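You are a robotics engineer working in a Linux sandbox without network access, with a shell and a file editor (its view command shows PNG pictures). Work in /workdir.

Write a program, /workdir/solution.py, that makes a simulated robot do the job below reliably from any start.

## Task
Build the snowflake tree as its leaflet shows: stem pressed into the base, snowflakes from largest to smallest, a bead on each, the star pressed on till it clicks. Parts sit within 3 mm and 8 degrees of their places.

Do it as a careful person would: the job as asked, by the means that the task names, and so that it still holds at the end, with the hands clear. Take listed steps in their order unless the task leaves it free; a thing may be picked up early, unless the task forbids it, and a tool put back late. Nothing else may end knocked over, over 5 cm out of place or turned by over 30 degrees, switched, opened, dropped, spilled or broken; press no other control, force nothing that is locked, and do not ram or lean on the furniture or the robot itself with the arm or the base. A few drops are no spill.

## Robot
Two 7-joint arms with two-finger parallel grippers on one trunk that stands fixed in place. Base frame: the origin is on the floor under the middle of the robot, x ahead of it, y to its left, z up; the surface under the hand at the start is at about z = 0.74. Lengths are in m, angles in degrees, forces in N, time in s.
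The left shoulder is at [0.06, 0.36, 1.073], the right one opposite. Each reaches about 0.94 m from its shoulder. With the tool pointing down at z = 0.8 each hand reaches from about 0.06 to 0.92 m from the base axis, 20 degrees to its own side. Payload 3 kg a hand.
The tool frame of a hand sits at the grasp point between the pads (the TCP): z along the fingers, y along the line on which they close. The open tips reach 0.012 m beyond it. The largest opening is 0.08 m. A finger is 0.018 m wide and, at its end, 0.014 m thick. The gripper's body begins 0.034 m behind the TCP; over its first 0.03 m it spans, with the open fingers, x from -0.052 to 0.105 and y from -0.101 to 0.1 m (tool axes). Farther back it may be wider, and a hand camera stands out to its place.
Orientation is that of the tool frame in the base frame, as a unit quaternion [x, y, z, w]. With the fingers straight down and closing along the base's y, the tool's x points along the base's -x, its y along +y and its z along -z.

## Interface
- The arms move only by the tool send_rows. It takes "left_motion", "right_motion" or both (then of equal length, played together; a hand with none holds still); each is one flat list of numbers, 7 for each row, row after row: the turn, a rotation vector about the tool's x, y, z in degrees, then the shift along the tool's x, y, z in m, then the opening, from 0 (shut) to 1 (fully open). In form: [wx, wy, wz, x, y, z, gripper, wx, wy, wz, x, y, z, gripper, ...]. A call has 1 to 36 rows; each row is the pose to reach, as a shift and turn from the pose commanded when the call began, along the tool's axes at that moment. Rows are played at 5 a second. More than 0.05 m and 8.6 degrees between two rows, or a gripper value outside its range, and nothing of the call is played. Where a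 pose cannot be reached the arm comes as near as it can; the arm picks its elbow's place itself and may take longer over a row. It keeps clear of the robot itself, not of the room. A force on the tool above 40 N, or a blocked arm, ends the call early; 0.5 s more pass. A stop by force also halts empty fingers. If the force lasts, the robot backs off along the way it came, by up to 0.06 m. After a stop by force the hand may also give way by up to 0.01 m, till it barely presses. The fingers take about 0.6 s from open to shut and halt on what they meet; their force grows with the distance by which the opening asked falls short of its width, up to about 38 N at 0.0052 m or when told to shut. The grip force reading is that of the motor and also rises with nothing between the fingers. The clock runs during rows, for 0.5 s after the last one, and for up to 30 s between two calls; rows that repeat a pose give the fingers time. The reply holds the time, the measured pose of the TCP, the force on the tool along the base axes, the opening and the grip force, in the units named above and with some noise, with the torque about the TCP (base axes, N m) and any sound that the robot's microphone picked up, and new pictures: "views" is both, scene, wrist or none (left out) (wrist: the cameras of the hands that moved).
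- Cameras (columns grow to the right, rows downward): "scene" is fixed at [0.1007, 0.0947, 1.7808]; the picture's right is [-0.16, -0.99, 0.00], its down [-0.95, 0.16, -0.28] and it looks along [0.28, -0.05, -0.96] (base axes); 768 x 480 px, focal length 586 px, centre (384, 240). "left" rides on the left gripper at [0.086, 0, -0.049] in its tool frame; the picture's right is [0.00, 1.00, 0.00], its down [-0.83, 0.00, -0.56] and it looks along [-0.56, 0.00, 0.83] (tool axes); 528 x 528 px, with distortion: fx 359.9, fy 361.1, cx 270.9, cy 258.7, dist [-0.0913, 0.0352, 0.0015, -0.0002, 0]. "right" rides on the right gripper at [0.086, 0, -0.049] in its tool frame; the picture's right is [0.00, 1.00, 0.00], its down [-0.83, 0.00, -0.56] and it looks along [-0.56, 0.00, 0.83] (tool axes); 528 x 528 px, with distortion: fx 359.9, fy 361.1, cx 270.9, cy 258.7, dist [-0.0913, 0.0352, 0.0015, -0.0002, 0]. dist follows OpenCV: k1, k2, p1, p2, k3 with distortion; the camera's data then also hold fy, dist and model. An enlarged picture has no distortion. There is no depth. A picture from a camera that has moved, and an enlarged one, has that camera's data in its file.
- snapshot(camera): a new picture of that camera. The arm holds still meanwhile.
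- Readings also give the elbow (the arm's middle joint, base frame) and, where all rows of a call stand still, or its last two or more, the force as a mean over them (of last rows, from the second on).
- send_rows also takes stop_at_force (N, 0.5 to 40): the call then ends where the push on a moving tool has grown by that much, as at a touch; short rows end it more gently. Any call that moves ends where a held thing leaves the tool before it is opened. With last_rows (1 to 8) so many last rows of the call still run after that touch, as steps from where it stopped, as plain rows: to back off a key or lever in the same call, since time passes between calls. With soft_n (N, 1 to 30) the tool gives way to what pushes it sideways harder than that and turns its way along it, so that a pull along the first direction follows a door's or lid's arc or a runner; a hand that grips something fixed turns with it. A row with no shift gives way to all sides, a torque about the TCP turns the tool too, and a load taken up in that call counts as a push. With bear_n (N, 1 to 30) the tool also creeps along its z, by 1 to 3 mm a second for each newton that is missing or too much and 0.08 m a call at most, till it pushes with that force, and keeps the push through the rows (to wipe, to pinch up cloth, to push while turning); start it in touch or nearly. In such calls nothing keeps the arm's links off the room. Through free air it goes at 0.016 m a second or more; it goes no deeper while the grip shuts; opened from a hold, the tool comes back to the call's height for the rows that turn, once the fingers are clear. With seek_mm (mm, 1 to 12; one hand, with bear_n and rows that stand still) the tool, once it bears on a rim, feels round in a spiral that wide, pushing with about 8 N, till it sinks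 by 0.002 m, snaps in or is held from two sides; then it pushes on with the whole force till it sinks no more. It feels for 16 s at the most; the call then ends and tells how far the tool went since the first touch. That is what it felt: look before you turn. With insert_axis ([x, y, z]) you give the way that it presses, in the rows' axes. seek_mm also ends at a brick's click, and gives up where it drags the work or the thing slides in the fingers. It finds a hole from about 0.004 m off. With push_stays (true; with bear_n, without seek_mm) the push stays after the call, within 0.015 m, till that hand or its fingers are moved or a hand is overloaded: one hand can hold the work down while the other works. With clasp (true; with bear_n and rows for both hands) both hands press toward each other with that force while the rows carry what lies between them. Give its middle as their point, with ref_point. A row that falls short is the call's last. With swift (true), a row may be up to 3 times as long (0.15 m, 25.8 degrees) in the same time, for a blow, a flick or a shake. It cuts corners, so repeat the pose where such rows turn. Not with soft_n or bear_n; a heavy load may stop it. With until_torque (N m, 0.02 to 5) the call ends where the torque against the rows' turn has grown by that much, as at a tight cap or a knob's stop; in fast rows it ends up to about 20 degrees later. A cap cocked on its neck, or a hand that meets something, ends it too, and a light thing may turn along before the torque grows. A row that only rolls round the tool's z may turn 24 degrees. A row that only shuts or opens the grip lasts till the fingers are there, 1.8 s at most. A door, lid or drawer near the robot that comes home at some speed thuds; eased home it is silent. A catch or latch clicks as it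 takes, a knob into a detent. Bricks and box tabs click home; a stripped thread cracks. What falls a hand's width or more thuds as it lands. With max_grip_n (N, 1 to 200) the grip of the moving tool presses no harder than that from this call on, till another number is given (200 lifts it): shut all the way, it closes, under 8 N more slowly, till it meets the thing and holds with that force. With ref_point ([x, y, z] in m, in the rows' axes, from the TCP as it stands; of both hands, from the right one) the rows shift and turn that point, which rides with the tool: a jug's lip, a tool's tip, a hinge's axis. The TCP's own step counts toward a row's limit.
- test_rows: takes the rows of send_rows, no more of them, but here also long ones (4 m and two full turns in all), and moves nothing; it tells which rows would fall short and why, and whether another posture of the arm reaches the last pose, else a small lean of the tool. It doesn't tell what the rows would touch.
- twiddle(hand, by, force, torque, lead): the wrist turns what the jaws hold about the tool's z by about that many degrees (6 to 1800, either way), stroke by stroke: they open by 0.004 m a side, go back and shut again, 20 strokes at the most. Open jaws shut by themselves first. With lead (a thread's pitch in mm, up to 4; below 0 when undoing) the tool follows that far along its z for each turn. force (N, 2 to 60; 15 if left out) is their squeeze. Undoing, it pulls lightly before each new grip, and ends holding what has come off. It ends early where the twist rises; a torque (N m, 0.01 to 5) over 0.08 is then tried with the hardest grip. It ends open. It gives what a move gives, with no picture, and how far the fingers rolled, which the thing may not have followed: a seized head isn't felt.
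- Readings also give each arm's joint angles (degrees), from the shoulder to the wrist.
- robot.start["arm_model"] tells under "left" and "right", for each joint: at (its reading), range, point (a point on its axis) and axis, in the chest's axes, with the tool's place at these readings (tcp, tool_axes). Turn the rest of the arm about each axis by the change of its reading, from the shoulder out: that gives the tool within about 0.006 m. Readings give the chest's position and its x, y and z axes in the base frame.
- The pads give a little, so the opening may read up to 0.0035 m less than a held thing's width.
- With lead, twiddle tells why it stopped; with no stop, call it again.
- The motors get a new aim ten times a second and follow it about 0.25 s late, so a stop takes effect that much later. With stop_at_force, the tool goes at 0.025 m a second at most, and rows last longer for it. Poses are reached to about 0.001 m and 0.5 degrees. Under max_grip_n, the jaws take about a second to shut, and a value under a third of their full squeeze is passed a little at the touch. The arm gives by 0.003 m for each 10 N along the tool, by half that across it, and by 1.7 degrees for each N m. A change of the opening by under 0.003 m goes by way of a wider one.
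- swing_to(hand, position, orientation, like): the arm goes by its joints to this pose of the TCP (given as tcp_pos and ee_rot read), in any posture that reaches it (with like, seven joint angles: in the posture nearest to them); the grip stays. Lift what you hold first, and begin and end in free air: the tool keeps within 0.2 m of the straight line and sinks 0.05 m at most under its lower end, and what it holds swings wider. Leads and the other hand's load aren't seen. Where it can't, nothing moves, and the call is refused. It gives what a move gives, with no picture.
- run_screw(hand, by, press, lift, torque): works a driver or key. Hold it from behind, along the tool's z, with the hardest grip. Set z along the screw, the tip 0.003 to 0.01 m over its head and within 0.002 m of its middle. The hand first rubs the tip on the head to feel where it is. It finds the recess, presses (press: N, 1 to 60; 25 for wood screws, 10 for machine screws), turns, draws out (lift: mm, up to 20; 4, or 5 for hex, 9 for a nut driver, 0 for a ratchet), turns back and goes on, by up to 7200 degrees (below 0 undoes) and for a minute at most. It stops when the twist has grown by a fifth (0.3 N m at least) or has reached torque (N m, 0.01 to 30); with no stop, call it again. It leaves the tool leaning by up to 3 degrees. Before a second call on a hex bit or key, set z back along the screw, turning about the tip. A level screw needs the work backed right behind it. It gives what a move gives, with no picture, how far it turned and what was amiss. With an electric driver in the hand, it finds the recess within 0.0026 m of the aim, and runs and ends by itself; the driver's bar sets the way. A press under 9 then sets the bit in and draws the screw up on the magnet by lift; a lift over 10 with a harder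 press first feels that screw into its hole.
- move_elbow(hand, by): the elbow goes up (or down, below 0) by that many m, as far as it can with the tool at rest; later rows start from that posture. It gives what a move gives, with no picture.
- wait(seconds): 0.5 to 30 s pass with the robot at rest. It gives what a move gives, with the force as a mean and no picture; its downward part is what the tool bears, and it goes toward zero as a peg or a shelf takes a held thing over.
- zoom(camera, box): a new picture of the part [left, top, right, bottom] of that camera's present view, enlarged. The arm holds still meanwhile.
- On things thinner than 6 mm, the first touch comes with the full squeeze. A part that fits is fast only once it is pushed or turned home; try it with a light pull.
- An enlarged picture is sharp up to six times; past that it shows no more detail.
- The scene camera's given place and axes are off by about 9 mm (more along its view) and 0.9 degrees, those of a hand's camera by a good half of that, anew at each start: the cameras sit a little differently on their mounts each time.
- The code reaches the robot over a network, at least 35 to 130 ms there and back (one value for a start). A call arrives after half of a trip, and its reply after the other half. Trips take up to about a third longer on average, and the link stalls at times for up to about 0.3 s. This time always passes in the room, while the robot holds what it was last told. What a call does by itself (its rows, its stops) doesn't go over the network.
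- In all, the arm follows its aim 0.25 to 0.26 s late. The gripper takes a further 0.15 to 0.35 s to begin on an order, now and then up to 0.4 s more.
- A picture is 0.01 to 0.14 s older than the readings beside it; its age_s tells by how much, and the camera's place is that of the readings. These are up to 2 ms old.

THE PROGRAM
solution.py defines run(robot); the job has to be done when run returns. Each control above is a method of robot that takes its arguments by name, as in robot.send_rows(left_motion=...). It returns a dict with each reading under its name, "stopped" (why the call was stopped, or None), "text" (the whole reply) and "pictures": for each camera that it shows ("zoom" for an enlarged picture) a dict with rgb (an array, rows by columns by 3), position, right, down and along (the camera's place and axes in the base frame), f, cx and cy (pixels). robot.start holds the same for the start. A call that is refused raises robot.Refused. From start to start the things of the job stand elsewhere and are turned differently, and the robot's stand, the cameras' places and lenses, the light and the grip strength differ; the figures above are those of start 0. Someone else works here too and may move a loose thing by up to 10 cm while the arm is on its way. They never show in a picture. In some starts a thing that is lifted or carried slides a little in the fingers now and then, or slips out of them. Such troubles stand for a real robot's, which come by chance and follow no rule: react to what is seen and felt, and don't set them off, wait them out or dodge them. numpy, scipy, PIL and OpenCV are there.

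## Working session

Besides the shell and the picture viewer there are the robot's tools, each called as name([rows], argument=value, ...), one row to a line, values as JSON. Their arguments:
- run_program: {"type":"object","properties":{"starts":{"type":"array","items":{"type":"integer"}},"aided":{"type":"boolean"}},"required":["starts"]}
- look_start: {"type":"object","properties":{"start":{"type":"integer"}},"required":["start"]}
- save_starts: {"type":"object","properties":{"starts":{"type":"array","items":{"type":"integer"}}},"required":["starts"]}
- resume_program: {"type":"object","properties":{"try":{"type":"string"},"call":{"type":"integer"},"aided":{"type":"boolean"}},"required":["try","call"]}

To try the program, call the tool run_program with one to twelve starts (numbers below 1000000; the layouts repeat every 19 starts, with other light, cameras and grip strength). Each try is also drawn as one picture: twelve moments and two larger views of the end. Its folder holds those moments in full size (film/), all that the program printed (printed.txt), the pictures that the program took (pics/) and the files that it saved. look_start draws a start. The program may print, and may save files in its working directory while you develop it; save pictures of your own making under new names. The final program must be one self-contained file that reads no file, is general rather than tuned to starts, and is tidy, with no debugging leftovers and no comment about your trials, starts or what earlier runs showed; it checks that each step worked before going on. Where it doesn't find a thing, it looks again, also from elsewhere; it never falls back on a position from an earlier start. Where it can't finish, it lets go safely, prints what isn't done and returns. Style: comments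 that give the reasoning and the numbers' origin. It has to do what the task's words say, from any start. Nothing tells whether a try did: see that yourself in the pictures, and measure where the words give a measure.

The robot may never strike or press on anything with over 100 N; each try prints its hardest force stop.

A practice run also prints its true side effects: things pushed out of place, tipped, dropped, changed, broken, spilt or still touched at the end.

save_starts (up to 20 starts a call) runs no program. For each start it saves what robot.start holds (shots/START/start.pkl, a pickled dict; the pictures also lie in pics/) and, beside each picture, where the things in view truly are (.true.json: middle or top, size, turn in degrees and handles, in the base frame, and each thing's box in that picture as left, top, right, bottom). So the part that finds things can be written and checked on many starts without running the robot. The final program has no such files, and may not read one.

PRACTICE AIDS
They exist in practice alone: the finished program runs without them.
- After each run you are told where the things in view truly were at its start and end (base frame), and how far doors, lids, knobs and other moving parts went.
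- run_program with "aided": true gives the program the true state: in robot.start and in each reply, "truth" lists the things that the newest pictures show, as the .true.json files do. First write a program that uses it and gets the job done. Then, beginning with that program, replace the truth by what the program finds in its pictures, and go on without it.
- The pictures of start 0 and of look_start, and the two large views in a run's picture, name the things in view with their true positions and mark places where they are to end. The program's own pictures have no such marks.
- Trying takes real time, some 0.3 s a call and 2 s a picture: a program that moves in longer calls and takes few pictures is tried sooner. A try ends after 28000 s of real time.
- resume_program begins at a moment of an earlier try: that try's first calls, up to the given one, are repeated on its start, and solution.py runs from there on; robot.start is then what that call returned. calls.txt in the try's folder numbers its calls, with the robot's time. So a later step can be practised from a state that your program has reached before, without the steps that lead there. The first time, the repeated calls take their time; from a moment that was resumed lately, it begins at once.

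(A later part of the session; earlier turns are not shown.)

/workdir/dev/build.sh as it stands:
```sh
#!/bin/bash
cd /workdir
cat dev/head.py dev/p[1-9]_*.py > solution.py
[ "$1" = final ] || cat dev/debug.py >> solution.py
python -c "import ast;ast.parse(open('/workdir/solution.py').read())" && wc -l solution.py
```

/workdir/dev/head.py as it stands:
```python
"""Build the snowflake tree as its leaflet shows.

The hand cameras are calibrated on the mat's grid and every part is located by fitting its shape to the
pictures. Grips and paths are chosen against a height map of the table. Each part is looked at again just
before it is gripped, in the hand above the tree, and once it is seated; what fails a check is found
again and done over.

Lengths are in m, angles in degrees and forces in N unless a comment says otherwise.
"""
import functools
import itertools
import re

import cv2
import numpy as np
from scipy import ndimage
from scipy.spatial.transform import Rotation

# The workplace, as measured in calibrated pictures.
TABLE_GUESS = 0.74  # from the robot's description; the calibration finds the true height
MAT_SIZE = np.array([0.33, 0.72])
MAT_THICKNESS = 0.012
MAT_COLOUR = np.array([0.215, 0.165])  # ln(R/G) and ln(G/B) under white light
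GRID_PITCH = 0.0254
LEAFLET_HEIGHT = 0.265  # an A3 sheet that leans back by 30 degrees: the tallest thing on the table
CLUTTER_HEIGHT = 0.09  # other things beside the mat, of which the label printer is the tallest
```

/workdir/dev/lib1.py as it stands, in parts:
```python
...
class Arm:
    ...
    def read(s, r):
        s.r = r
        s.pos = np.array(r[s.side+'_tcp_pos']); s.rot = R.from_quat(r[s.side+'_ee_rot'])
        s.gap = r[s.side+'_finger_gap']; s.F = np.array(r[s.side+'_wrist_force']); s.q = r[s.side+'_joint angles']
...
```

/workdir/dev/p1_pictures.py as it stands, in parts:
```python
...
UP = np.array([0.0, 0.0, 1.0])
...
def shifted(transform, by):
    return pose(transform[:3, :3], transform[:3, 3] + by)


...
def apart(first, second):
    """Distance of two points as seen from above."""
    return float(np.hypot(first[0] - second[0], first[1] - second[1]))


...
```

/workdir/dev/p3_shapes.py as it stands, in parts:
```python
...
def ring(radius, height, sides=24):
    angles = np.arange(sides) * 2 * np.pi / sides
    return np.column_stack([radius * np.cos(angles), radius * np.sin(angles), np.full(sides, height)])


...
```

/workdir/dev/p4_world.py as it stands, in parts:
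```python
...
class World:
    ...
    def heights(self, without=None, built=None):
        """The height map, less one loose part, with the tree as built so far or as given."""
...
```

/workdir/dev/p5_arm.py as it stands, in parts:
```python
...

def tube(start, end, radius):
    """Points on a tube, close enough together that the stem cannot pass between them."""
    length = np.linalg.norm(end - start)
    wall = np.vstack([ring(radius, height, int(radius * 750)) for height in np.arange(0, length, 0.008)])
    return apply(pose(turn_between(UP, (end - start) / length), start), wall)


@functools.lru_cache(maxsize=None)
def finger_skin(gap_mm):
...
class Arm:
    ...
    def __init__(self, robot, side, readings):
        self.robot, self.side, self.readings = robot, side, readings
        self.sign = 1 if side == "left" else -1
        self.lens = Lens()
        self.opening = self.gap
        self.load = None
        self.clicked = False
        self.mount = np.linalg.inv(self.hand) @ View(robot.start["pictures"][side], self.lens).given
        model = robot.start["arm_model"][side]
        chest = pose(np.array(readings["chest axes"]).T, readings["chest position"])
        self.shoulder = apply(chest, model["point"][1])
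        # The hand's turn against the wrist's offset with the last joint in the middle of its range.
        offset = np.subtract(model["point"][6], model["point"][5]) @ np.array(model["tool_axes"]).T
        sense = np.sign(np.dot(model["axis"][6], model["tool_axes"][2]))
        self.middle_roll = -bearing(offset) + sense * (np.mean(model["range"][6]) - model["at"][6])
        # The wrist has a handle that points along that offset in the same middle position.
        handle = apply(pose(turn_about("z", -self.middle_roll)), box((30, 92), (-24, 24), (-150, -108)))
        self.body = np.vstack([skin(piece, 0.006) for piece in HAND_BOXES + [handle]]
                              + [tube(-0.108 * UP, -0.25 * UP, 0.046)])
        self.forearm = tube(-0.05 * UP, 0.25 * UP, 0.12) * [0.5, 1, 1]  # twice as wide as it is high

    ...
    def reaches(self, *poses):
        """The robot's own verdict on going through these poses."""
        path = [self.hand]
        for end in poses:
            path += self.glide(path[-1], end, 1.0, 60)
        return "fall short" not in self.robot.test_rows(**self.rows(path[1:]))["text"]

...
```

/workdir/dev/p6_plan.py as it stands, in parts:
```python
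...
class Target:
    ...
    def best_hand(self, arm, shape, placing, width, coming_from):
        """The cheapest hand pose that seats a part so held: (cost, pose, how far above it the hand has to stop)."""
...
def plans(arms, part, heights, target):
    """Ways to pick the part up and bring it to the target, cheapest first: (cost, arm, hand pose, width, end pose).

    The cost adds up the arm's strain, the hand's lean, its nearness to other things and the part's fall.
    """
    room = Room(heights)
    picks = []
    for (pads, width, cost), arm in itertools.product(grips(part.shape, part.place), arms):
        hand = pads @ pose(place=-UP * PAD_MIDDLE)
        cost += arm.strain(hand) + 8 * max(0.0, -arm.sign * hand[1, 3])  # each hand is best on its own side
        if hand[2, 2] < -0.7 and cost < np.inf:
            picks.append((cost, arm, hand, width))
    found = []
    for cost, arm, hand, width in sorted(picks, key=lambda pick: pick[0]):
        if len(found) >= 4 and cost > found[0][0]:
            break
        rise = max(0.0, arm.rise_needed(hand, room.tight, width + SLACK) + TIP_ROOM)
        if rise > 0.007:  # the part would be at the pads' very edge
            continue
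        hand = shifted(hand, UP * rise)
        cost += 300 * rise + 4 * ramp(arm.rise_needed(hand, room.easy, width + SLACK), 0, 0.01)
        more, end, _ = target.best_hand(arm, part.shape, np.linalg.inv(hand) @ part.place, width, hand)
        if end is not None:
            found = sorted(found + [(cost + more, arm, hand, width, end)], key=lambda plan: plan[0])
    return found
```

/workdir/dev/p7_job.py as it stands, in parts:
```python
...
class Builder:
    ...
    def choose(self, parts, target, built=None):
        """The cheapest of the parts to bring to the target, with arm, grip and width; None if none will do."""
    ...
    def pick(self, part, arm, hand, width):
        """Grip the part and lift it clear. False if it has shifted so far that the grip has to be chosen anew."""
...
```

```bash
cd /workdir && cat dev/p7_job.py dev/debug.py
```

```text
# ------------------------------------------------------------------ the job

TRIES = 6
TOUCH = 3  # N; the force readings scatter by 1 N
GRIP_FORCE = {"flake": 25, "bead": 15, "stem": 200, "star": 200}  # 200 is no limit: these two are pressed
# Each hand's views for calibration and survey: aim from the mat's middle (y toward the hand's side), distance,
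# heading and lean. Steep and slanting views from opposite sides tell the mat's height from the camera's
# seat; no heading is along the grid, whose thin lines drop out along rows of pixels.
SURVEY = [((0.0, 0.14), 0.40, 200, 25), ((0.0, 0.16), 0.44, 240, -5), ((0.03, 0.16), 0.44, 155, -5),
          ((0.0, 0.08), 0.44, 110, -5), ((0.0, 0.20), 0.38, 65, 34), ((0.02, 0.10), 0.37, 20, 34)]


def seat_of(shape, level=0):
    """A part's place in the tree's frame. The collar is 24 mm high, a flake 4 mm and a bead 15 mm.

    The leaflet's view from above has the green flakes' tips and the star along the mat, and the white
    flakes' tips between the green ones.
    """
    height = {"stem": 0.0, "flake": 0.026 + 0.019 * level, "bead": 0.0355 + 0.019 * level, "star": 0.193}[shape.kind]
    return pose(turn_about("z", 90 if shape.colour in ("green", "gold") else 0), UP * height)


FINISHED_TREE = [(BASE, np.eye(4)), (STEM, np.eye(4))] + [(flake, seat_of(flake, level))
                                                          for level, flake in enumerate(FLAKES)]


class Builder:
    def __init__(self, robot):
        self.robot = robot
        readings = dict(robot.start)
        self.arms = [Arm(robot, side, readings) for side in ("left", "right")]
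        self.world = World()
        self.parked = set()
        self.unfound = []  # names and shapes of the parts whose place is not known
        self.to_do = (["stem"] + [f"{kind} {level + 1}" for level in range(7) for kind in ("flake", "bead")] + ["star"])

    def other(self, arm):
        return self.arms[arm is self.arms[0]]

    # ---- looking

    def viewpoint(self, arm, aim, distance, heading, lean):
        """The hand pose that has `aim` in the middle of the picture, moved toward easy reach if need be."""
        hand = pose(hand_turn(heading, lean))
        camera = hand @ arm.mount
        hand = shifted(hand, aim - distance * camera[:3, 2] - camera[:3, 3])
        easy = unit((arm.shoulder + [0.45, 0, 0] - hand[:3, 3]) * [1, 1, 0])
        for moved in np.arange(0, 0.25, 0.02):
            if arm.strain(shifted(hand, easy * moved)) < 5:
                return shifted(hand, easy * moved)
        return None

    def view_from(self, arm, aim, distance, heading, lean):
        """A list of the one view taken from there, or an empty one if the hand cannot get there."""
        hand = self.viewpoint(arm, aim, distance, heading, lean)
        if hand is None or not arm.reaches(hand):
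            return []
        self.go(arm, hand)
        return [arm.look()]

    def park(self, arm):
        """Out of the other hand's way, with the camera looking at the tree's top from the side."""
        if arm not in self.parked:
            aim = np.array([0.6, 0, 0.95]) if self.world.tree is None else self.world.tree[:3, 3] + UP * 0.15
            sight = aim - (arm.shoulder + [0.33, 0.15 * arm.sign, 0.02])
            lean = angle_between(unit(sight), -UP) - 34  # the camera looks 34 degrees off the fingers
            hand = self.viewpoint(arm, aim, np.linalg.norm(sight), bearing(-sight), -lean)
            arm.travel(hand, self.world.heights())
            self.parked.add(arm)

    def go(self, arm, hand, without=None):
        self.park(self.other(arm))
        self.parked.discard(arm)
        arm.travel(hand, self.world.heights(without))

    def survey(self):
        """Find the mat, calibrate both cameras on it, map the ground and find the parts."""
        world, views = self.world, []
        height = TABLE_GUESS + MAT_THICKNESS
        for aim in ((0.58, 0.15), (0.45, 0.3), (0.72, 0.2), (0.6, 0.0)):
            for arm in self.arms:
                views += self.view_from(arm, np.array([aim[0], aim[1] * arm.sign, height]), 0.52, 180, 15)
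                views[-1].learn_cast()
            world.mat = find_mat(views, height)
            if world.mat is not None:
                break
        else:
            raise GiveUp("the mat was not found")
        results = []
        for arm in reversed(self.arms):
            own = []
            for turn in (0, 12):  # a second round, turned a little, if the grid does not fit
                for (ahead, aside), distance, heading, lean in SURVEY:
                    own += self.view_from(arm, apply(world.mat, [ahead, aside * arm.sign, 0]), distance,
                                          (heading + turn) * arm.sign, lean)
                *result, share = calibrate(own[::-1] if turn else own)
                if share > 0.7:
                    break
            else:
                raise GiveUp(f"the {arm.side} camera could not be calibrated")
            arm.lens.doubt = 0.0008
            results.append(result)
            views += own
        height, turn = np.mean(results, axis=0)
        world.mat = pose(turn_about("z", wrapped(turn, 90)), find_mat(views, height)[:3, 3])
        world.ground = map_ground(views, world.mat)
        self.unfound = ([("base", BASE), ("stem", STEM), ("star", STAR)] + [("bead", BEAD)] * 7
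                        + [(f"flake {level + 1}", flake) for level, flake in enumerate(FLAKES)])
        self.find_in(views, world.on_mat(CELL_PLACES, 0.15))
        for part in world.loose:
            if part.shape is not BEAD:
                world.note_fixture(part)

    def find_in(self, views, area):
        """Look for the unfound parts in these views, within an area of the map."""
        world = self.world
        area = area & (world.ground < world.mat[2, 3] + 0.03)
        for name, shape in dict.fromkeys(self.unfound):
            free = area.copy()
            for part in world.loose:
                if part.shape.colour == shape.colour:
                    free &= ~within(part.place[:3, 3], part.shape.radius + 0.004)
            if world.tree is not None and shape is not BASE:
                free &= ~within(world.tree[:3, 3], 0.015)
            for place in find_all(shape, views, world, free, self.unfound.count((name, shape))):
                self.unfound.remove((name, shape))
                if shape is BASE:
                    world.tree = pose(world.mat[:3, :3], [*place[:2, 3], world.mat[2, 3] - BASE.bottom])
                    world.built = world.built or [(BASE, np.eye(4))]
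                else:
                    world.loose.append(Part(name, shape, place))

    def search(self, near):
        """Look for the unfound parts: first round a point, then ever wider over the whole mat."""
        world = self.world
        rounds = [(near, 0.30, within(near, 0.16))] if near is not None else []
        rounds += [(apply(world.mat, [ahead, aside, 0]), 0.40, world.on_mat(CELL_PLACES, 0.2))
                   for ahead, aside in ((0, 0.2), (0, -0.2), (0.1, 0), (-0.1, 0))]
        for aim, distance, area in rounds:
            if not self.unfound:
                return
            arm = min(self.arms, key=lambda arm: apart(arm.shoulder, aim))
            aim = np.array([aim[0], aim[1], world.mat[2, 3]])
            views = []
            for heading, lean in ((230, 10), (160, 10), (90, 15), (30, 34)):
                views += self.view_from(arm, aim, distance, heading * arm.sign, lean)
            self.find_in(views, area)

    def lose_sight_of(self, part, near):
        """The part is not where it was thought to be: forget that place and search from `near`."""
        if part in self.world.loose:
            self.world.loose.remove(part)
        self.unfound.append((part.name, part.shape))
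        self.search(near)

    def inspect(self, arm, part):
        """Refine the part's place from where the hand is; returns how far it was off (m, degrees)."""
        shape, before = part.shape, part.place
        view = arm.look(apply(before, shape.corners * 1.15))
        flat = abs(before[2, 2]) > 0.9999
        place, quality = fit(shape, before, [view], [1, 1, 8, 5, 5, 0.5] if flat else [10, 10, 10, 5, 5, 2], reach=0.008)
        if quality < GOOD_FIT:
            raise Mishap("it is not where it was seen")
        if shape.step == 0:  # the fit cannot tell a round part's turn about its axis
            place = pose(turn_between(before[:3, 2], place[:3, 2]) @ before[:3, :3], place[:3, 3])
        part.place = self.world.rested(shape, place)
        return difference(before, part.place)

    def inspect_load(self, arm, views):
        """Refine how the part lies in the fingers. It turns most easily about the line between the pads."""
        load, pivot = arm.load, arm.hand @ pose(place=UP * PAD_MIDDLE)
        lever = np.linalg.norm(apply(load.placing, load.shape.corners), axis=1).max()
        best = None, 0.0
        for steps in (0, 1, -1, 2, -2, 3, -3):
            if best[1] < 0.7:
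                guess = pivot @ pose(turn_by([0, steps * 0.008 / lever, 0])) @ np.linalg.inv(pivot) @ arm.hand @ load.placing
                best = max(best, fit(load.shape, guess, views, [3, 8, 5, 2.5, 1.5, 1.5], pivot, 0.008),
                           key=lambda entry: entry[1])
        if best[1] < GOOD_FIT:
            raise Mishap("it cannot be made out in the fingers")
        before, after = load.placing, np.linalg.inv(arm.hand) @ best[0]
        if load.shape.step == 0:
            after = pose(turn_between(before[:3, 2], after[:3, 2]) @ before[:3, :3], after[:3, 3])
        load.placing = after
        for view in views:
            mask = np.zeros_like(view.hidden)
            cover(mask, load.shape.pieces, best[0], view)
            view.hidden |= cv2.dilate(mask, disc(3))
        return difference(before, after)

    def tree_top(self):
        """What shows of the tree from above: the base or the last flake, and the stem above what is on it."""
        built = self.world.built
        if len(built) == 1:
            return built
        bare = 1000 * max([0.024] + [seat[2, 3] + shape.top for shape, seat in built[2:]])
        stem = Shape("stem", "wood", [lathed((3.5, bare), (3.5, 165), (1.3, 170))])
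        return [(stem, np.eye(4)), [entry for entry in built if entry[0].kind in ("base", "flake")][-1]]

    def inspect_tree(self, views):
        """Refine where the tree stands. Its base lies loose, so it may have been moved."""
        world = self.world
        for _ in range(2):
            place, quality = fit_group(self.tree_top(), world.tree, views, [0.1, 0.1, 0.1, 3, 3, 0.3], reach=0.005)
            if quality > 0.35:
                world.tree = pose(world.tree[:3, :3], [*place[:2, 3], world.tree[2, 3]])
                return
        raise Mishap("the tree is not where it was seen")

    # ---- handling

    def choose(self, parts, target, built=None):
        """The cheapest of the parts to bring to the target, with arm, grip and width; None if none will do."""
        options = [(*plan, part) for part in parts
                   for plan in plans(self.arms, part, self.world.heights(part, built), target)[:4]]
        for _, arm, hand, width, end, part in sorted(options, key=lambda option: option[0])[:12]:
            if arm.reaches(shifted(hand, UP * 0.06), hand, shifted(end, UP * (target.most_fall + 0.03)),
                           shifted(end, UP * target.most_fall)):
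                return part, arm, hand, width
        return None

    def pick(self, part, arm, hand, width):
        """Grip the part and lift it clear. False if it has shifted so far that the grip has to be chosen anew."""
        shape = part.shape
        placing = np.linalg.inv(hand) @ part.place
        above = UP * max(0.04, apply(part.place, shape.corners)[:, 2].max() + 0.027 - hand[2, 3])
        self.go(arm, shifted(hand, above))
        arm.set_fingers(width + SLACK)
        shift, turn = self.inspect(arm, part)
        if shift > 0.003 or turn > 12:
            return False
        hand = shifted(hand, part.place[:3, 3] - apply(hand, placing[:3, 3])) if shape.step == 0 else (
            part.place @ np.linalg.inv(placing))
        arm.settle(shifted(hand, above))
        if arm.line(hand, 0.004, stop_at_force=TOUCH) and arm.hand[2, 3] > hand[2, 3] + 0.003:
            raise Mishap("the fingers met something on the way down")
        arm.settle(pose(hand[:3, :3], [*hand[:2, 3], max(hand[2, 3], min(arm.hand[2, 3], hand[2, 3] + 0.001))]))
        if self.inspect(arm, part)[0] > 0.003:
            arm.line(shifted(arm.hand, above))
            return False
        arm.set_fingers(0.0, GRIP_FORCE[shape.kind])
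        if not width - 0.0045 < arm.gap < width + 0.003:
            raise Mishap(f"the fingers closed to {arm.gap * 1000:.0f} mm, not on its {width * 1000:.0f} mm")
        placing = np.linalg.inv(arm.hand) @ part.place
        # Closing draws the part into the middle between the pads.
        placing[1, 3] -= apply(placing, [0, 0, 0.149 if shape is STEM else 0])[1] * (shape.kind != "flake")
        arm.load = Load(shape, placing, arm.gap)
        self.world.loose.remove(part)
        if arm.line(shifted(arm.hand, UP * 0.025), 0.005, stop_at_force=12):
            raise Mishap("it does not come free")
        return True

    def bring(self, arm, target_of, entry, at_tree=True):
        """Hold the load true over its seat, 4 mm above where it starts to engage (`entry` over the seat).

        Returns the hand pose that seats it and how far above that the hand has to stop.
        """
        load = arm.load

        def aim():
            _, hand, fall = target_of().best_hand(arm, load.shape, load.placing, load.gap + 0.001, arm.hand)
            if hand is None:
                raise Mishap("it lies in the fingers so that it cannot be seated")
            return hand, fall

        self.go(arm, shifted(aim()[0], UP * (entry + 0.018)))
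        for attempt in range(5):
            points = apply(arm.hand @ load.placing, load.shape.corners * 1.15)
            if load.shape is STEM:  # its foot matters, and the base's hole
                points = points[load.shape.corners[:, 2] < 0.03]
            points = np.vstack([points, points - UP * (0.03 if attempt == 0 else 0.01)])
            views = [arm.look(points)]
            if load.shape is STAR:  # the hand's own camera sees only its edge
                views.append(self.other(arm).look(points))
                arm.hide_in(views[-1], HAND_BOXES)
            self.inspect_load(arm, views)
            if at_tree and attempt == 0:
                self.inspect_tree(views[:1])
            hand, fall = aim()
            shift, turn = difference(arm.hand @ load.placing, shifted(hand, UP * (entry + 0.004)) @ load.placing)
            if shift < 0.0012 and turn < 2:
                return hand, fall
            if turn > 5:  # a large turn swings the part down, so it is made higher up
                arm.line(shifted(hand, UP * (entry + 0.018)))
            arm.settle(shifted(hand, UP * (entry + 0.004)))
        raise Mishap("it does not stay put in the fingers")

    def let_go(self, arm, above):
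        """Open, and draw the hand straight up to that height."""
        arm.set_fingers(min(arm.gap + SLACK, FULL_OPENING))
        arm.line(shifted(arm.hand, UP * max(above - arm.hand[2, 3], 0.0)), 0.015)

    def tree_target(self, shape, level=0):
        seat = seat_of(shape, level)
        # A threaded part may be let go once it is 15 mm down the stem.
        most_fall = 0.002 if shape in (STEM, STAR) else STEM.top - seat[2, 3] - shape.bottom - 0.015
        return Target(self.world.tree @ seat, self.world.heights(), most_fall)

    def thread(self, arm, level):
        """Thread the load on the stem, take it down as far as the hand can go, let go and check its seat."""
        world, load = self.world, arm.load
        shape, seat = load.shape, seat_of(load.shape, level)
        entry = STEM.top - seat[2, 3] - shape.bottom
        for _ in range(4):
            hand, fall = self.bring(arm, lambda: self.tree_target(shape, level), entry)
            # On the tip it would tilt in the fingers under less force than can be felt, so look as well.
            stopped = arm.line(shifted(hand, UP * (entry - 0.010)), 0.002, stop_at_force=TOUCH)
            shift, turn = self.inspect_load(arm, [arm.look(apply(arm.hand @ load.placing, shape.corners * 1.15))])
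            if not stopped and shift < 0.003 and (turn < 5 or shape is BEAD):
                break
            arm.line(shifted(arm.hand, UP * 0.025), 0.005)
        else:
            raise Mishap("it does not go onto the stem")
        hand, fall = self.tree_target(shape, level).best_hand(arm, shape, load.placing, load.gap + 0.001, arm.hand)[1:]
        arm.line(shifted(hand, UP * max(fall, 0.001)), 0.004, stop_at_force=TOUCH + 1)
        self.let_go(arm, world.tree[2, 3] + STEM.top + 0.045)
        if not self.is_seated(arm, shape, seat):
            raise Mishap("it is not in its seat")

    def is_seated(self, arm, shape, seat):
        """Look whether a flake or bead lies in its seat; if so it counts as built."""
        world = self.world
        place = world.tree @ seat
        view = arm.look(np.vstack([apply(place, shape.corners * 1.15), apply(world.tree, ring(0.01, STEM.top))]))
        place, quality = fit(shape, place, [view], [3, 3, 8, 1, 1, 4], reach=0.006)
        found = np.linalg.inv(world.tree) @ place
        if quality < GOOD_FIT or abs(found[2, 3] - seat[2, 3]) > 0.003:
            return False
        world.built.append((shape, pose(found[:3, :3], seat[:3, 3])))
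        self.inspect_tree([view])
        return True

    def press_home(self, arm):
        """Press the stem into the base, or the star onto the stem, till it clicks."""
        world, load = self.world, arm.load
        shape = load.shape
        entry = -STEM.bottom if shape is STEM else STEM.top - seat_of(STAR)[2, 3] - STAR.bottom
        for _ in range(4):
            hand, _ = self.bring(arm, lambda: self.tree_target(shape), entry)
            arm.clicked = False
            arm.line(shifted(hand, UP * 0.002), 0.001, stop_at_force=TOUCH + 1)
            if arm.hand[2, 3] - hand[2, 3] > entry - 0.005:  # on the rim: feel round for the hole
                arm.send([arm.hand] * 5, bear_n=8, seek_mm=3, insert_axis=(-UP @ arm.hand[:3, :3]).tolist())
            if arm.hand[2, 3] - hand[2, 3] < entry - 0.005:
                # The click comes at 8 to 15 N. The arm gives 3 mm for each 10 N, hence the long stroke.
                for force in (16, 24, 32):
                    if not arm.clicked:
                        arm.line(shifted(arm.hand, UP * (hand[2, 3] - 0.012 - arm.hand[2, 3])), 0.0007, stop_at_force=force)
            if arm.clicked:
                break
            arm.line(shifted(hand, UP * (entry + 0.018)), 0.004)
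        else:
            raise Mishap("it does not click home")
        self.let_go(arm, world.tree[2, 3] + (STEM.top if shape is STEM else 0.219) + 0.045)
        world.built.append((shape, seat_of(shape)))

    def free_spot(self, near):
        """The nearest place on the mat with room for a hand beside the finished tree."""
        world = self.world
        flat = (abs(world.heights() - world.mat[2, 3]) < 0.001) & ~within(world.tree[:3, 3], 0.11)
        room = ndimage.distance_transform_edt(flat) * CELL
        costs = np.linalg.norm(CELL_PLACES - near[:2], axis=-1) + 10 * np.maximum(0.045 - room, 0)
        return CELL_PLACES.reshape(-1, 2)[np.argmin(costs)]

    def set_aside(self, part):
        """Move a bead to a free place on the mat."""
        world = self.world
        seat = pose(place=[*self.free_spot(part.place[:3, 3]), world.mat[2, 3] - BEAD.bottom])
        target = Target(seat, world.heights(part), 0.004)
        choice = self.choose([part], target)
        if choice and self.pick(*choice):
            arm = choice[1]
            hand, fall = self.bring(arm, lambda: target, 0.01, at_tree=False)
            arm.line(shifted(hand, UP * max(fall, 0.0005)), 0.002, stop_at_force=TOUCH)
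            self.let_go(arm, seat[2, 3] + 0.05)
            world.loose.append(Part(part.name, BEAD, seat))

    def make_room(self):
        """Move the beads that could not be reached beside the finished tree."""
        target = self.tree_target(BEAD, 6)
        for part in [part for part in self.world.loose if part.shape is BEAD]:
            if not self.choose([part], target, FINISHED_TREE):
                self.attempt(part, self.arms, lambda: self.set_aside(part))

    def attempt(self, part, arms, action):
        """Do it; after a mishap, free the hands and find the part again. True if it went well."""
        try:
            action()
            return True
        except Mishap as mishap:
            print(f"{part.name}: {mishap}")
            raise GiveUp("a mishap")

    def add(self, shape, level=0):
        """Put a part of this shape on the tree."""
        name = self.to_do[0]
        for _ in range(TRIES):
            parts = [part for part in self.world.loose if part.shape is shape]
            if not parts:
                self.search(None)
                continue
            choice = self.choose(parts, self.tree_target(shape, level))
            if choice is None:
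                raise GiveUp(f"no hand can bring {name} to the tree")
            part, arm = choice[:2]
            try:
                if not self.pick(*choice):
                    continue
                self.press_home(arm) if shape in (STEM, STAR) else self.thread(arm, level)
                self.to_do.pop(0)
                return
            except Mishap as mishap:
                print(f"{name}: {mishap}")
                if arm.load:
                    raise GiveUp("a mishap")
                self.let_go(arm, arm.hand[2, 3] + 0.05)
                self.lose_sight_of(part, arm.hand[:3, 3])
        raise GiveUp(f"{name} would not go on")

    def build(self):
        self.survey()
        self.search(None)
        if self.world.tree is None:
            raise GiveUp("the base was not found")
        self.make_room()
        self.add(STEM)
        for level, flake in enumerate(FLAKES):
            self.add(flake, level)
            self.add(BEAD, level)
        self.add(STAR)


def run(robot):
    builder = Builder(robot)
    try:
        builder.build()
        print("The tree is built.")
    except (GiveUp, Mishap, robot.Refused) as reason:
        print(f"Stopped, because {reason}. Not done: {', '.join(builder.to_do)}.")
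    for arm in builder.arms:
        builder.park(arm)


# ======================= DEBUG HARNESS (not in the final file)
import time as _time, traceback as _tb, pickle as _pk
np.set_printoptions(precision=4, suppress=True, linewidth=170)
_log = open('log.txt', 'w'); _S = {'n': 0, 'calls': 0, 'truth': [], 't': 0, 'pics': 0, 'quiet': False}
def _say(*a): print('[%d %.0fs]' % (_S['calls'], _S['t']), *a, file=_log, flush=True)
_vinit = View.__init__
def _keep(self, picture, lens):
    _vinit(self, picture, lens); rgb = np.ascontiguousarray(picture['rgb'])
    if 'dist' in picture: rgb = cv2.undistort(rgb, np.array([[self.focal[0],0,self.centre[0]],[0,self.focal[1],self.centre[1]],[0,0,1]]), np.asarray(picture['dist'],float))
    self.rgb = rgb; self.call = _S['calls']
View.__init__ = _keep
def _draw(view, items, text):
    im = view.rgb[..., ::-1].copy(); im[view.hidden > 0] = im[view.hidden > 0]*.7+np.array([70,0,0])
    for shape, place in items:
        for P, _ in (outline(shape, place, view), hole_rim(shape, place, view)):
            for p in view.project(apply(place, P)) if len(P) else []:
                if abs(p).max() < 3000: cv2.circle(im, (int(p[0]*16), int(p[1]*16)), 14, (255,255,0), -1, cv2.LINE_AA, 4)
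    cv2.putText(im, text, (3, 520), 0, .6, (0,255,255), 2); return im
def _truth(shape, place):
    c = place[:3,3] + place[:3,2]*{'stem': .0775, 'star': -.005}.get(shape.kind, 0)
    T = [t for t in _S['truth'] if shape.kind in t['name'] and (shape.kind != 'flake' or abs(max(t['size'])-2*shape.radius) < .004)]
    if not T: return ''
    t = min(T, key=lambda t: np.linalg.norm(t['centre']-c))
    return 'ERR %s yaw %.1f truetilt %s' % (((c-t['centre'])*1e3).round(1), wrapped(bearing(place[:3,0])-t['yaw'], shape.step or 1e-9), t['tilt'])
_fit_group = fit_group
def fit_group(group, guess, views, doubt, pivot=None, reach=0.005):
    place, q = _fit_group(group, guess, views, doubt, pivot, reach)
    if not _S['quiet']:
        import sys; f = sys._getframe(1); who = (f.f_back if f.f_code.co_name == 'fit' else f).f_code.co_name
        _S['n'] += 1
        _say('  fit%03d' % _S['n'], who, group[0][0].kind, 'q %.2f' % q, 'd', ((place[:3,3]-guess[:3,3])*1e3).round(1), '%.1f deg' % difference(place, guess)[1], 'tilt %.1f' % angle_between(place[:3,2], UP), _truth(group[0][0], place))
        for i, v in enumerate(views[:2]):
            cv2.imwrite('f%03d%s.jpg' % (_S['n'], 'b'*i), _draw(v, [(s, place@seat) for s, seat in group], '%s c%d q%.2f' % (who, v.call, q)), [1, 85])
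    return place, q
_find_all = find_all
def find_all(shape, views, world, area, wanted):
    _S['quiet'] = True; r = _find_all(shape, views, world, area, wanted); _S['quiet'] = False
    for p in r: _say('  found', shape.kind, p[:3,3], 'tilt %.0f' % angle_between(p[:3,2], UP), _truth(shape, p))
    if len(r) < wanted: _say('  MISSING', shape.kind, wanted-len(r))
    return r
_calibrate = calibrate
def calibrate(views):
    r = _calibrate(views); _say('calib', len(views), np.array(r), views[0].lens.seat[:3,3]*1e3, views[0].lens.cast); return r
def _wrap(name, show=lambda a, r: ''):
    f = getattr(Builder, name)
    def g(self, *a, **k):
        if name not in ('choose', 'bring'): _say(name, self.to_do[:1])
        t = _time.process_time()
        try: r = f(self, *a, **k)
        except Mishap as e: _say('MISHAP in', name, e); raise
        s = show(a, r)
        if s: _say(' ', name, s, 'cpu %.1f' % (_time.process_time()-t))
        return r
    setattr(Builder, name, g)
def _hs(h): return '%s head %.0f tilt %.0f' % (h[:3,3].round(3), heading_of(h), angle_between(h[:3,2], -UP))
_wrap('choose', lambda a, r: 'NONE' if r is None else '%s %s %s' % (r[0].name, r[1].side, _hs(r[2])))
_wrap('bring', lambda a, r: '%s fall %.3f' % (_hs(r[0]), r[1]))
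for _n in ('pick', 'thread', 'press_home', 'set_aside', 'search'): _wrap(_n)
_survey = Builder.survey
def _sv(self):
    _survey(self); H = self.world.heights()
    cv2.imwrite('heights.png', cv2.applyColorMap((np.sqrt(np.clip((H-.735)/.3,0,1))*255).astype(np.uint8), cv2.COLORMAP_TURBO)[::-1,::-1][:550])
Builder.survey = _sv
class _Spy:
    def __init__(s, robot): s.robot, s.start, s.Refused = robot, robot.start, robot.Refused; _S['truth'] = robot.start.get('truth', [])
    def __getattr__(s, name):
        def call(**k):
            r = getattr(s.robot, name)(**k); _S['calls'] += 1; _S['t'] = r.get('time', _S['t'])
            if r.get('pictures') and 'truth' in r: _S['truth'] = r['truth'] + [t for t in _S['truth'] if 'bead' in t['name'] and all(apart(t['centre'], u['centre']) > .002 for u in r['truth']) or t['name'] not in [u['name'] for u in r['truth']]]
            extra = [l for l in r['text'].split('\n') if l.strip() and not l.startswith(('left_', 'right_', 'chest', 'time', 'truth', 'every row'))]
            if name == 'send_rows' and (r['stopped'] or extra) or name == 'test_rows' and extra:
                side = 'left' if 'left_motion' in k else 'right'
                _say('   ', name, side, {a: b for a, b in k.items() if 'motion' not in a}, r.get(side+'_tcp_pos'), r.get(side+'_wrist_force'), r.get(side+'_finger_gap'), r['stopped'], ' | '.join(extra)[:260])
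            return r
        return call
_run = run
def run(robot):
    try: _run(_Spy(robot))
    except Exception: _say(_tb.format_exc()); print(_tb.format_exc()[-400:])
    _say('end cpu %.0f' % _time.process_time())
```

```bash
cd /workdir && cat dev/t11.py dev/off.py; python - <<'E'
import re
p='dev/p5_arm.py'
s=open(p).read()
old=s[s.index('def tube(start'):s.index('@functools.lru_cache')]
new='''def tube(low, high, radius):
    """Points on a tube along z, close enough together that the stem cannot pass between them."""
    return np.vstack([ring(radius, height, int(radius * 750)) for height in np.arange(low, high, 0.008)])


'''
s=s.replace(old,new)
s=s.replace("tube(-0.108 * UP, -0.25 * UP, 0.046)","tube(-0.25, -0.108, 0.046)").replace("tube(-0.05 * UP, 0.25 * UP, 0.12)","tube(-0.05, 0.25, 0.12)")
open(p,'w').write(s)
E
dev/build.sh && time python dev/t11.py
```

```text
exec(open('/workdir/dev/off.py').read())
for f in ('p5_arm','p6_plan','p7_job'): exec(open(f'/workdir/dev/{f}.py').read())
import pickle
class Rob: pass
rob=Rob(); rob.start=pickle.load(open('shots/7/start.pkl','rb')); rob.test_rows=lambda **k:{'text':''}
B=Builder(rob)
for a in B.arms:
    w,f,st,roll,bend=a.posture(a.hand); print(a.side,a.middle_roll,w,st,roll,bend,rob.start[a.side+'_joint angles'],np.array(rob.start['arm_model'][a.side]['point'][5])+[0,0,1.073],len(a.body),len(a.forearm))
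V=survey('010_start7'); vs=V['left']+V['right']; W=B.world
W.mat=find_mat(vs,.752); W.ground=map_ground(vs,W.mat)
B.unfound=([("base", BASE), ("stem", STEM), ("star", STAR)] + [("bead", BEAD)] * 7+ [(f"flake {level + 1}", flake) for level, flake in enumerate(FLAKES)])
B.find_in(vs,W.on_mat(CELL_PLACES,.15)); print(B.unfound)
for p in W.loose:
    if p.shape is not BEAD: W.note_fixture(p)
pickle.dump((W.mat,W.ground,W.fixtures,W.tree,[(p.name,p.place) for p in W.loose]),open('/tmp/w7.pkl','wb'))
def hs(h): return '%s head %.0f tilt %.0f' % (h[:3,3].round(3), heading_of(h), angle_between(h[:3,2], -UP))
for p in W.loose:
    lev=FLAKES.index(p.shape) if p.shape in FLAKES else 0
    W.built=FINISHED_TREE[:1] if p.shape is STEM else FINISHED_TREE[:2+lev+(p.shape is BEAD)+7*(p.shape is STAR)]
    t=time.time(); T=B.tree_target(p.shape,lev); r=plans(B.arms,p,W.heights(p),T)
    print(p.name,'%.1fs'%(time.time()-t),*( ['cost %.1f'%r[0][0],r[0][1].side,hs(r[0][2]),'->',hs(r[0][4]),'fall %.3f'%T.best_hand(r[0][1],p.shape,np.linalg.inv(r[0][2])@p.place,r[0][3],r[0][2])[2]] if r else ['NONE',p.place[:3,3]]))
for ox,oy in ((0,0),(.25,0),(.2,-.15),(0,.05)):
  for a in B.arms:
    out=[]
    for (ah,asd),d,h,l in SURVEY:
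        v=B.viewpoint(a,np.array([.45+ox+ah,.02+oy+asd*a.sign,.752]),d,h*a.sign,l); out.append('None' if v is None else '%s %.1f'%(v[:3,3].round(2),a.strain(v)))
    aim=np.array([.49+ox,.02+oy,.924]); sight=aim-(a.shoulder+[.33,.15*a.sign,.02]); v=B.viewpoint(a,aim,np.linalg.norm(sight),bearing(-sight),34-angle_between(unit(sight),-UP))
    print(ox,oy,a.side,*out,'park',None if v is None else (v[:3,3].round(2),np.round(a.posture(v)[2:],2)))
import json, glob, time, sys, os
for f in ('head','p1_pictures','p2_calib','p3_shapes','p4_world'):
    if os.path.exists(f'/workdir/dev/{f}.py'): exec(open(f'/workdir/dev/{f}.py').read())
np.set_printoptions(precision=4, suppress=True, linewidth=170)
def pic(path):
    p = json.load(open(path[:-4]+'.json')); p['rgb'] = cv2.imread(path)[..., ::-1]; return p
def truth(s):
    T={}
    for f in glob.glob(f'/workdir/shots/{s%19}/pics/*.true.json'):
        for t in json.load(open(f))['things']: T[(t['name'],tuple(t['centre']))]=t
    return list(T.values())
def picture_of(view, items, size=400, crop=True):
    im = view.rgb[..., ::-1].copy(); pts=[]
    for shape, place in items:
        for P,_ in (outline(shape,place,view), hole_rim(shape,place,view)):
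            if len(P): pts.append(view.project(apply(place,P)))
    pts=np.vstack(pts); lo,hi=np.clip(pts.min(0),0,528),np.clip(pts.max(0),0,528)
    c=(lo+hi)/2; h=max((hi-lo).max()*.62,20) if crop else 264
    if not crop: c=view.size/2
    k=size/(2*h); M=np.array([[k,0,size/2-k*c[0]],[0,k,size/2-k*c[1]]])
    im[view.hidden>0]=im[view.hidden>0]*.6+np.array([100,0,0])
    im=cv2.warpAffine(im,M,(size,size),flags=cv2.INTER_CUBIC)
    for p in pts@M[:,:2].T+M[:,2]:
        if abs(p).max()<5000: cv2.circle(im,(int(p[0]*16),int(p[1]*16)),12,(255,255,0),-1,cv2.LINE_AA,4)
    return im
def montage(ims, cols, out='/tmp/a.png'):
    ims=list(ims)
    while len(ims)%cols: ims.append(ims[0]*0)
    cv2.imwrite(out,np.vstack([np.hstack(ims[i:i+cols]) for i in range(0,len(ims),cols)]))
_init=View.__init__
def _keep(self,picture,lens):
    _init(self,picture,lens); rgb=np.ascontiguousarray(picture['rgb'])
    if 'dist' in picture: rgb=cv2.undistort(rgb,np.array([[self.focal[0],0,self.centre[0]],[0,self.focal[1],self.centre[1]],[0,0,1]]),np.asarray(picture['dist'],float))
    self.rgb=rgb
View.__init__=_keep
def survey(run):
    V={}
    for side in ('left','right'):
        fs = sorted(glob.glob(f'runs/{run}/pics/*_{side}.png'))[1:7]
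        lens = Lens(); vs = [View(pic(f), lens) for f in fs]; vs[0].learn_cast(); calibrate(vs[1:]); V[side]=vs
    return V
1522 solution.py
left 224.97458107508567 [0.5507 0.1931 1.2121] 0.5365591765444944 -63.75923634902384 55.72202202646094 [13.4, 13.7, 5.7, 110.7, -1.6, 55.6, 19.9] [0.5512 0.1947 1.212 ] 4106 3420
right -224.96784501265117 [ 0.3707 -0.2817  1.3024] 0.3940214397739607 59.116406307711316 64.52322502837018 [6.6, -25.7, 6.9, 141.1, 3.3, 64.5, 11.4] [ 0.3697 -0.2775  1.3023] 4106 3420
[]
stem 0.9s cost 0.1 right [ 0.65 -0.18  0.92] head -150 tilt 0 -> [ 0.69  -0.029  0.926] head -154 tilt 0 fall 0.000
star 0.1s cost 2.3 right [ 0.535 -0.225  0.791] head -90 tilt 0 -> [ 0.69  -0.029  0.97 ] head -90 tilt 0 fall 0.000
bead 12.7s cost 9.8 right [ 0.561 -0.044  0.768] head -60 tilt 34 -> [ 0.687 -0.026  0.818] head -56 tilt 34 fall 0.031
bead 12.1s cost 10.3 right [0.607 0.062 0.768] head -60 tilt 34 -> [ 0.688 -0.025  0.818] head -60 tilt 34 fall 0.032
bead 16.9s cost 9.8 right [ 0.51  -0.021  0.768] head 120 tilt 34 -> [ 0.692 -0.034  0.818] head 120 tilt 34 fall 0.032
bead 2.2s cost 16.3 left [0.85  0.141 0.756] head 45 tilt 34 -> [ 0.687 -0.033  0.818] head 56 tilt 34 fall 0.062
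bead 4.1s cost 14.3 left [ 0.453 -0.274  0.756] head -0 tilt 34 -> [ 0.688 -0.034  0.818] head 60 tilt 34 fall 0.050
bead 7.1s cost 10.0 right [ 0.629 -0.42   0.756] head -75 tilt 34 -> [ 0.688 -0.025  0.818] head -62 tilt 34 fall 0.032
bead 0.3s cost 13.5 left [ 0.471 -0.215  0.754] head 180 tilt 0 -> [ 0.69  -0.029  0.814] head -108 tilt 49 fall 0.036
flake 1 0.1s cost 1.3 left [0.716 0.218 0.772] head 60 tilt 0 -> [ 0.671 -0.062  0.806] head 60 tilt 0 fall 0.065
flake 2 0.1s cost 1.0 right [ 0.768 -0.326  0.772] head 143 tilt 0 -> [ 0.72  -0.047  0.825] head 150 tilt 0 fall 0.046
flake 3 0.1s cost 2.6 left [0.599 0.209 0.772] head 106 tilt 0 -> [ 0.674 -0.058  0.844] head 60 tilt 0 fall 0.027
flake 4 0.1s cost 1.8 right [ 0.619 -0.323  0.772] head 129 tilt 0 -> [ 0.716 -0.044  0.863] head 150 tilt 0 fall 0.008
flake 5 0.1s cost 0.5 left [0.727 0.101 0.772] head 32 tilt 0 -> [ 0.676 -0.053  0.882] head 60 tilt 0 fall 0.000
flake 6 0.1s cost 5.9 right [ 0.766 -0.198  0.772] head 115 tilt 15 -> [ 0.712 -0.042  0.901] head 150 tilt 15 fall 0.000
flake 7 0.1s cost 0.3 left [0.635 0.098 0.772] head 78 tilt 0 -> [ 0.679 -0.049  0.92 ] head 60 tilt 0 fall 0.000
0 0 left [0.44 0.16 1.07] 0.0 [0.38 0.07 1.05] 4.0 [0.31 0.26 1.05] 0.0 [0.39 0.28 1.05] 0.0 [0.43 0.18 1.04] 0.0 [0.43 0.11 1.03] 0.0 park (array([0.41, 0.41, 1.1 ]), array([ 0.36, 72.8 , 78.85]))
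0 0 right [ 0.44 -0.12  1.07] 0.0 [ 0.39 -0.07  1.05] 3.9 [ 0.31 -0.22  1.05] 0.0 [ 0.39 -0.24  1.05] 0.0 [ 0.43 -0.14  1.05] 0.0 [ 0.43 -0.06  1.04] 0.0 park (array([ 0.41, -0.42,  1.11]), array([  0.37, -74.34,  80.6 ]))
0.25 0 left [0.69 0.16 1.07] 2.1 [0.61 0.02 1.05] 2.9 [0.56 0.26 1.05] 0.0 [0.64 0.28 1.05] 0.0 [0.68 0.18 1.04] 0.0 [0.68 0.11 1.03] 0.0 park (array([0.45, 0.43, 1.11]), array([ 0.34, 57.08, 63.56]))
0.25 0 right [ 0.69 -0.12  1.07] 2.8 [0.6  0.02 1.05] 3.2 [ 0.56 -0.22  1.05] 0.0 [ 0.64 -0.24  1.05] 0.0 [ 0.68 -0.14  1.05] 0.0 [ 0.68 -0.06  1.04] 0.0 park (array([ 0.44, -0.43,  1.11]), array([  0.34, -59.49,  66.06]))
0.2 -0.15 left [0.64 0.01 1.07] 2.1 [ 0.55 -0.11  1.05] 4.0 [0.51 0.11 1.05] 0.0 [0.59 0.13 1.05] 0.0 [0.63 0.03 1.04] 0.0 [ 0.63 -0.04  1.03] 0.0 park (array([0.43, 0.42, 1.11]), array([ 0.35, 66.15, 73.15]))
0.2 -0.15 right [ 0.64 -0.27  1.07] 0.0 [ 0.55 -0.13  1.05] 2.4 [ 0.51 -0.37  1.05] 0.0 [ 0.59 -0.39  1.05] 0.0 [ 0.63 -0.29  1.05] 0.0 [ 0.63 -0.21  1.04] 0.7 park (array([ 0.45, -0.44,  1.1 ]), array([  0.34, -52.32,  60.06]))
0 0.05 left [0.44 0.21 1.07] 0.0 [0.37 0.08 1.05] 4.0 [0.33 0.31 1.05] 0.0 [0.39 0.33 1.05] 0.0 [0.43 0.23 1.04] 0.0 [0.43 0.16 1.03] 0.0 park (array([0.41, 0.41, 1.1 ]), array([ 0.36, 70.74, 76.64]))
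0 0.05 right [ 0.44 -0.07  1.07] 0.0 [ 0.4  -0.06  1.05] 3.9 [ 0.31 -0.17  1.05] 0.0 [ 0.39 -0.19  1.05] 0.0 [ 0.43 -0.09  1.05] 0.0 [ 0.43 -0.01  1.04] 0.0 park (array([ 0.41, -0.42,  1.11]), array([  0.37, -75.74,  82.24]))
real	1m37.098s
user	1m35.152s
sys	0m4.954s
```

```bash
cd /workdir && python - <<'E'
p='dev/p6_plan.py'
s=open(p).read()
s=s.replace('''    found = []
    for cost, arm, hand, width in sorted(picks''','''    found, ends = [], {}
    for cost, arm, hand, width in sorted(picks''')
s=s.replace('''        more, end, _ = target.best_hand(arm, part.shape, np.linalg.inv(hand) @ part.place, width, hand)
''','''        placing = np.linalg.inv(hand) @ part.place
        key = arm, *np.round(placing[:3, 2:].ravel(), 3)  # grips that differ by a turn about the part's axis end alike
        if key not in ends:
            ends[key] = target.best_hand(arm, part.shape, placing, width, hand)
        more, end, _ = ends[key]
''')
open(p,'w').write(s)
p='dev/p7_job.py'
s=open(p).read()
old=s[s.index('    def choose('):s.index('    def pick(')]
new='''    def choose(self, parts, target, built=None):
        """The part nearest to the target that can be brought there, with arm, grip and width; or None."""
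        for part in sorted(parts, key=lambda part: apart(part.place[:3, 3], target.seat[:3, 3])):
            for _, arm, hand, width, end in plans(self.arms, part, self.world.heights(part, built), target)[:8]:
                if arm.reaches(shifted(hand, UP * 0.06), hand, shifted(end, UP * (target.most_fall + 0.03)),
                               shifted(end, UP * target.most_fall)):
                    return part, arm, hand, width
        return None

'''
s=s.replace(old,new)
open(p,'w').write(s)
E
dev/build.sh && time python dev/t11.py | head -12
```

```text
1525 solution.py
left 224.97458107508567 [0.5507 0.1931 1.2121] 0.5365591765444944 -63.75923634902384 55.72202202646094 [13.4, 13.7, 5.7, 110.7, -1.6, 55.6, 19.9] [0.5512 0.1947 1.212 ] 4106 3420
right -224.96784501265117 [ 0.3707 -0.2817  1.3024] 0.3940214397739607 59.116406307711316 64.52322502837018 [6.6, -25.7, 6.9, 141.1, 3.3, 64.5, 11.4] [ 0.3697 -0.2775  1.3023] 4106 3420
[]
stem 0.3s cost 0.2 right [ 0.65 -0.18  0.92] head 135 tilt 0 -> [ 0.69  -0.029  0.926] head 146 tilt 0 fall 0.000
star 0.1s cost 2.3 right [ 0.535 -0.225  0.791] head -90 tilt 0 -> [ 0.69  -0.029  0.97 ] head -90 tilt 0 fall 0.000
bead 1.9s cost 9.8 right [ 0.561 -0.044  0.768] head -60 tilt 34 -> [ 0.687 -0.026  0.818] head -56 tilt 34 fall 0.031
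bead 2.2s cost 10.8 right [0.607 0.062 0.768] head -60 tilt 34 -> [ 0.688 -0.025  0.818] head -60 tilt 34 fall 0.032
bead 2.3s cost 10.0 right [ 0.508 -0.021  0.768] head 105 tilt 34 -> [ 0.692 -0.034  0.818] head 120 tilt 34 fall 0.032
bead 0.7s cost 16.3 left [0.85  0.141 0.756] head 45 tilt 34 -> [ 0.687 -0.033  0.818] head 56 tilt 34 fall 0.062
bead 1.2s cost 14.3 left [ 0.453 -0.274  0.756] head -0 tilt 34 -> [ 0.688 -0.034  0.818] head 60 tilt 34 fall 0.050
bead 1.0s cost 10.5 right [ 0.629 -0.429  0.756] head 75 tilt 34 -> [ 0.692 -0.034  0.818] head 118 tilt 34 fall 0.032
bead 0.3s cost 13.5 left [ 0.471 -0.215  0.754] head 180 tilt 0 -> [ 0.69  -0.029  0.814] head -108 tilt 49 fall 0.036
real	1m4.482s
user	0m55.006s
sys	0m13.033s
```

run_program(starts=[0], aided=true)

```text
start 0: the program ran to its end; ended at 135 s after 97 calls; force stops 0; side effects: none; picture: runs/011_start0/film.png
truly, at the start (base frame, m): huge green snowflake middle [0.535, 0.3, 0.766], turned -90.0 degrees; red wooden bead middle [0.337, 0.014, 0.759], turned -91.0 degrees; large white snowflake middle [0.54, -0.255, 0.766], turned -67.0 degrees; red wooden bead middle [0.293, -0.088, 0.759], turned 1.0 degrees; large green snowflake middle [0.39, 0.29, 0.766], turned -44.0 degrees; red wooden bead middle [0.409, -0.073, 0.759], turned 118.0 degrees; medium white snowflake middle [0.4, -0.25, 0.766], turned -21.0 degrees; red wooden bead middle [0.371, -0.124, 0.759], turned -174.0 degrees; medium green snowflake middle [0.55, 0.165, 0.766], turned 2.0 degrees; red wooden bead middle [0.358, 0.113, 0.759], turned -2.0 degrees; small white snowflake middle [0.555, -0.125, 0.766], turned 25.0 degrees; red wooden bead middle [0.295, 0.019, 0.759], turned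 50.0 degrees; small green snowflake middle [0.44, 0.17, 0.766], turned 48.0 degrees; red wooden bead middle [0.299, 0.097, 0.759], turned 59.0 degrees; tree stem middle [0.45, -0.13, 0.845], turned -90.0 degrees; gold star topper middle [0.335, -0.175, 0.783], turned -90.0 degrees
truly, at the end (base frame, m): huge green snowflake middle [0.535, 0.3, 0.766], turned -90.0 degrees; red wooden bead middle [0.337, 0.014, 0.759], turned -91.0 degrees; large white snowflake middle [0.54, -0.255, 0.766], turned -67.0 degrees; red wooden bead middle [0.293, -0.088, 0.759], turned 1.0 degrees; large green snowflake middle [0.39, 0.29, 0.766], turned -44.0 degrees; red wooden bead middle [0.409, -0.073, 0.759], turned 118.0 degrees; medium white snowflake middle [0.4, -0.25, 0.766], turned -21.0 degrees; red wooden bead middle [0.371, -0.124, 0.759], turned -174.0 degrees; medium green snowflake middle [0.55, 0.165, 0.766], turned 2.0 degrees; red wooden bead middle [0.358, 0.113, 0.759], turned -2.0 degrees; small white snowflake middle [0.555, -0.125, 0.766], turned 25.0 degrees; red wooden bead middle [0.295, 0.019, 0.759], turned 50.0 degrees; small green snowflake middle [0.44, 0.17, 0.766], turned 48.0 degrees; red wooden bead middle [0.299, 0.097, 0.759], turned 59.0 degrees; tree stem middle [0.45, -0.13, 0.845], turned -90.0 degrees; gold star topper middle [0.335, -0.175, 0.783], turned -90.0 degrees
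Stopped, because no hand can bring stem to the tree. Not done: stem, flake 1, bead 1, flake 2, bead 2, flake 3, bead 3, flake 4, bead 4, flake 5, bead 5, flake 6, bead 6, flake 7, bead 7, star.
```

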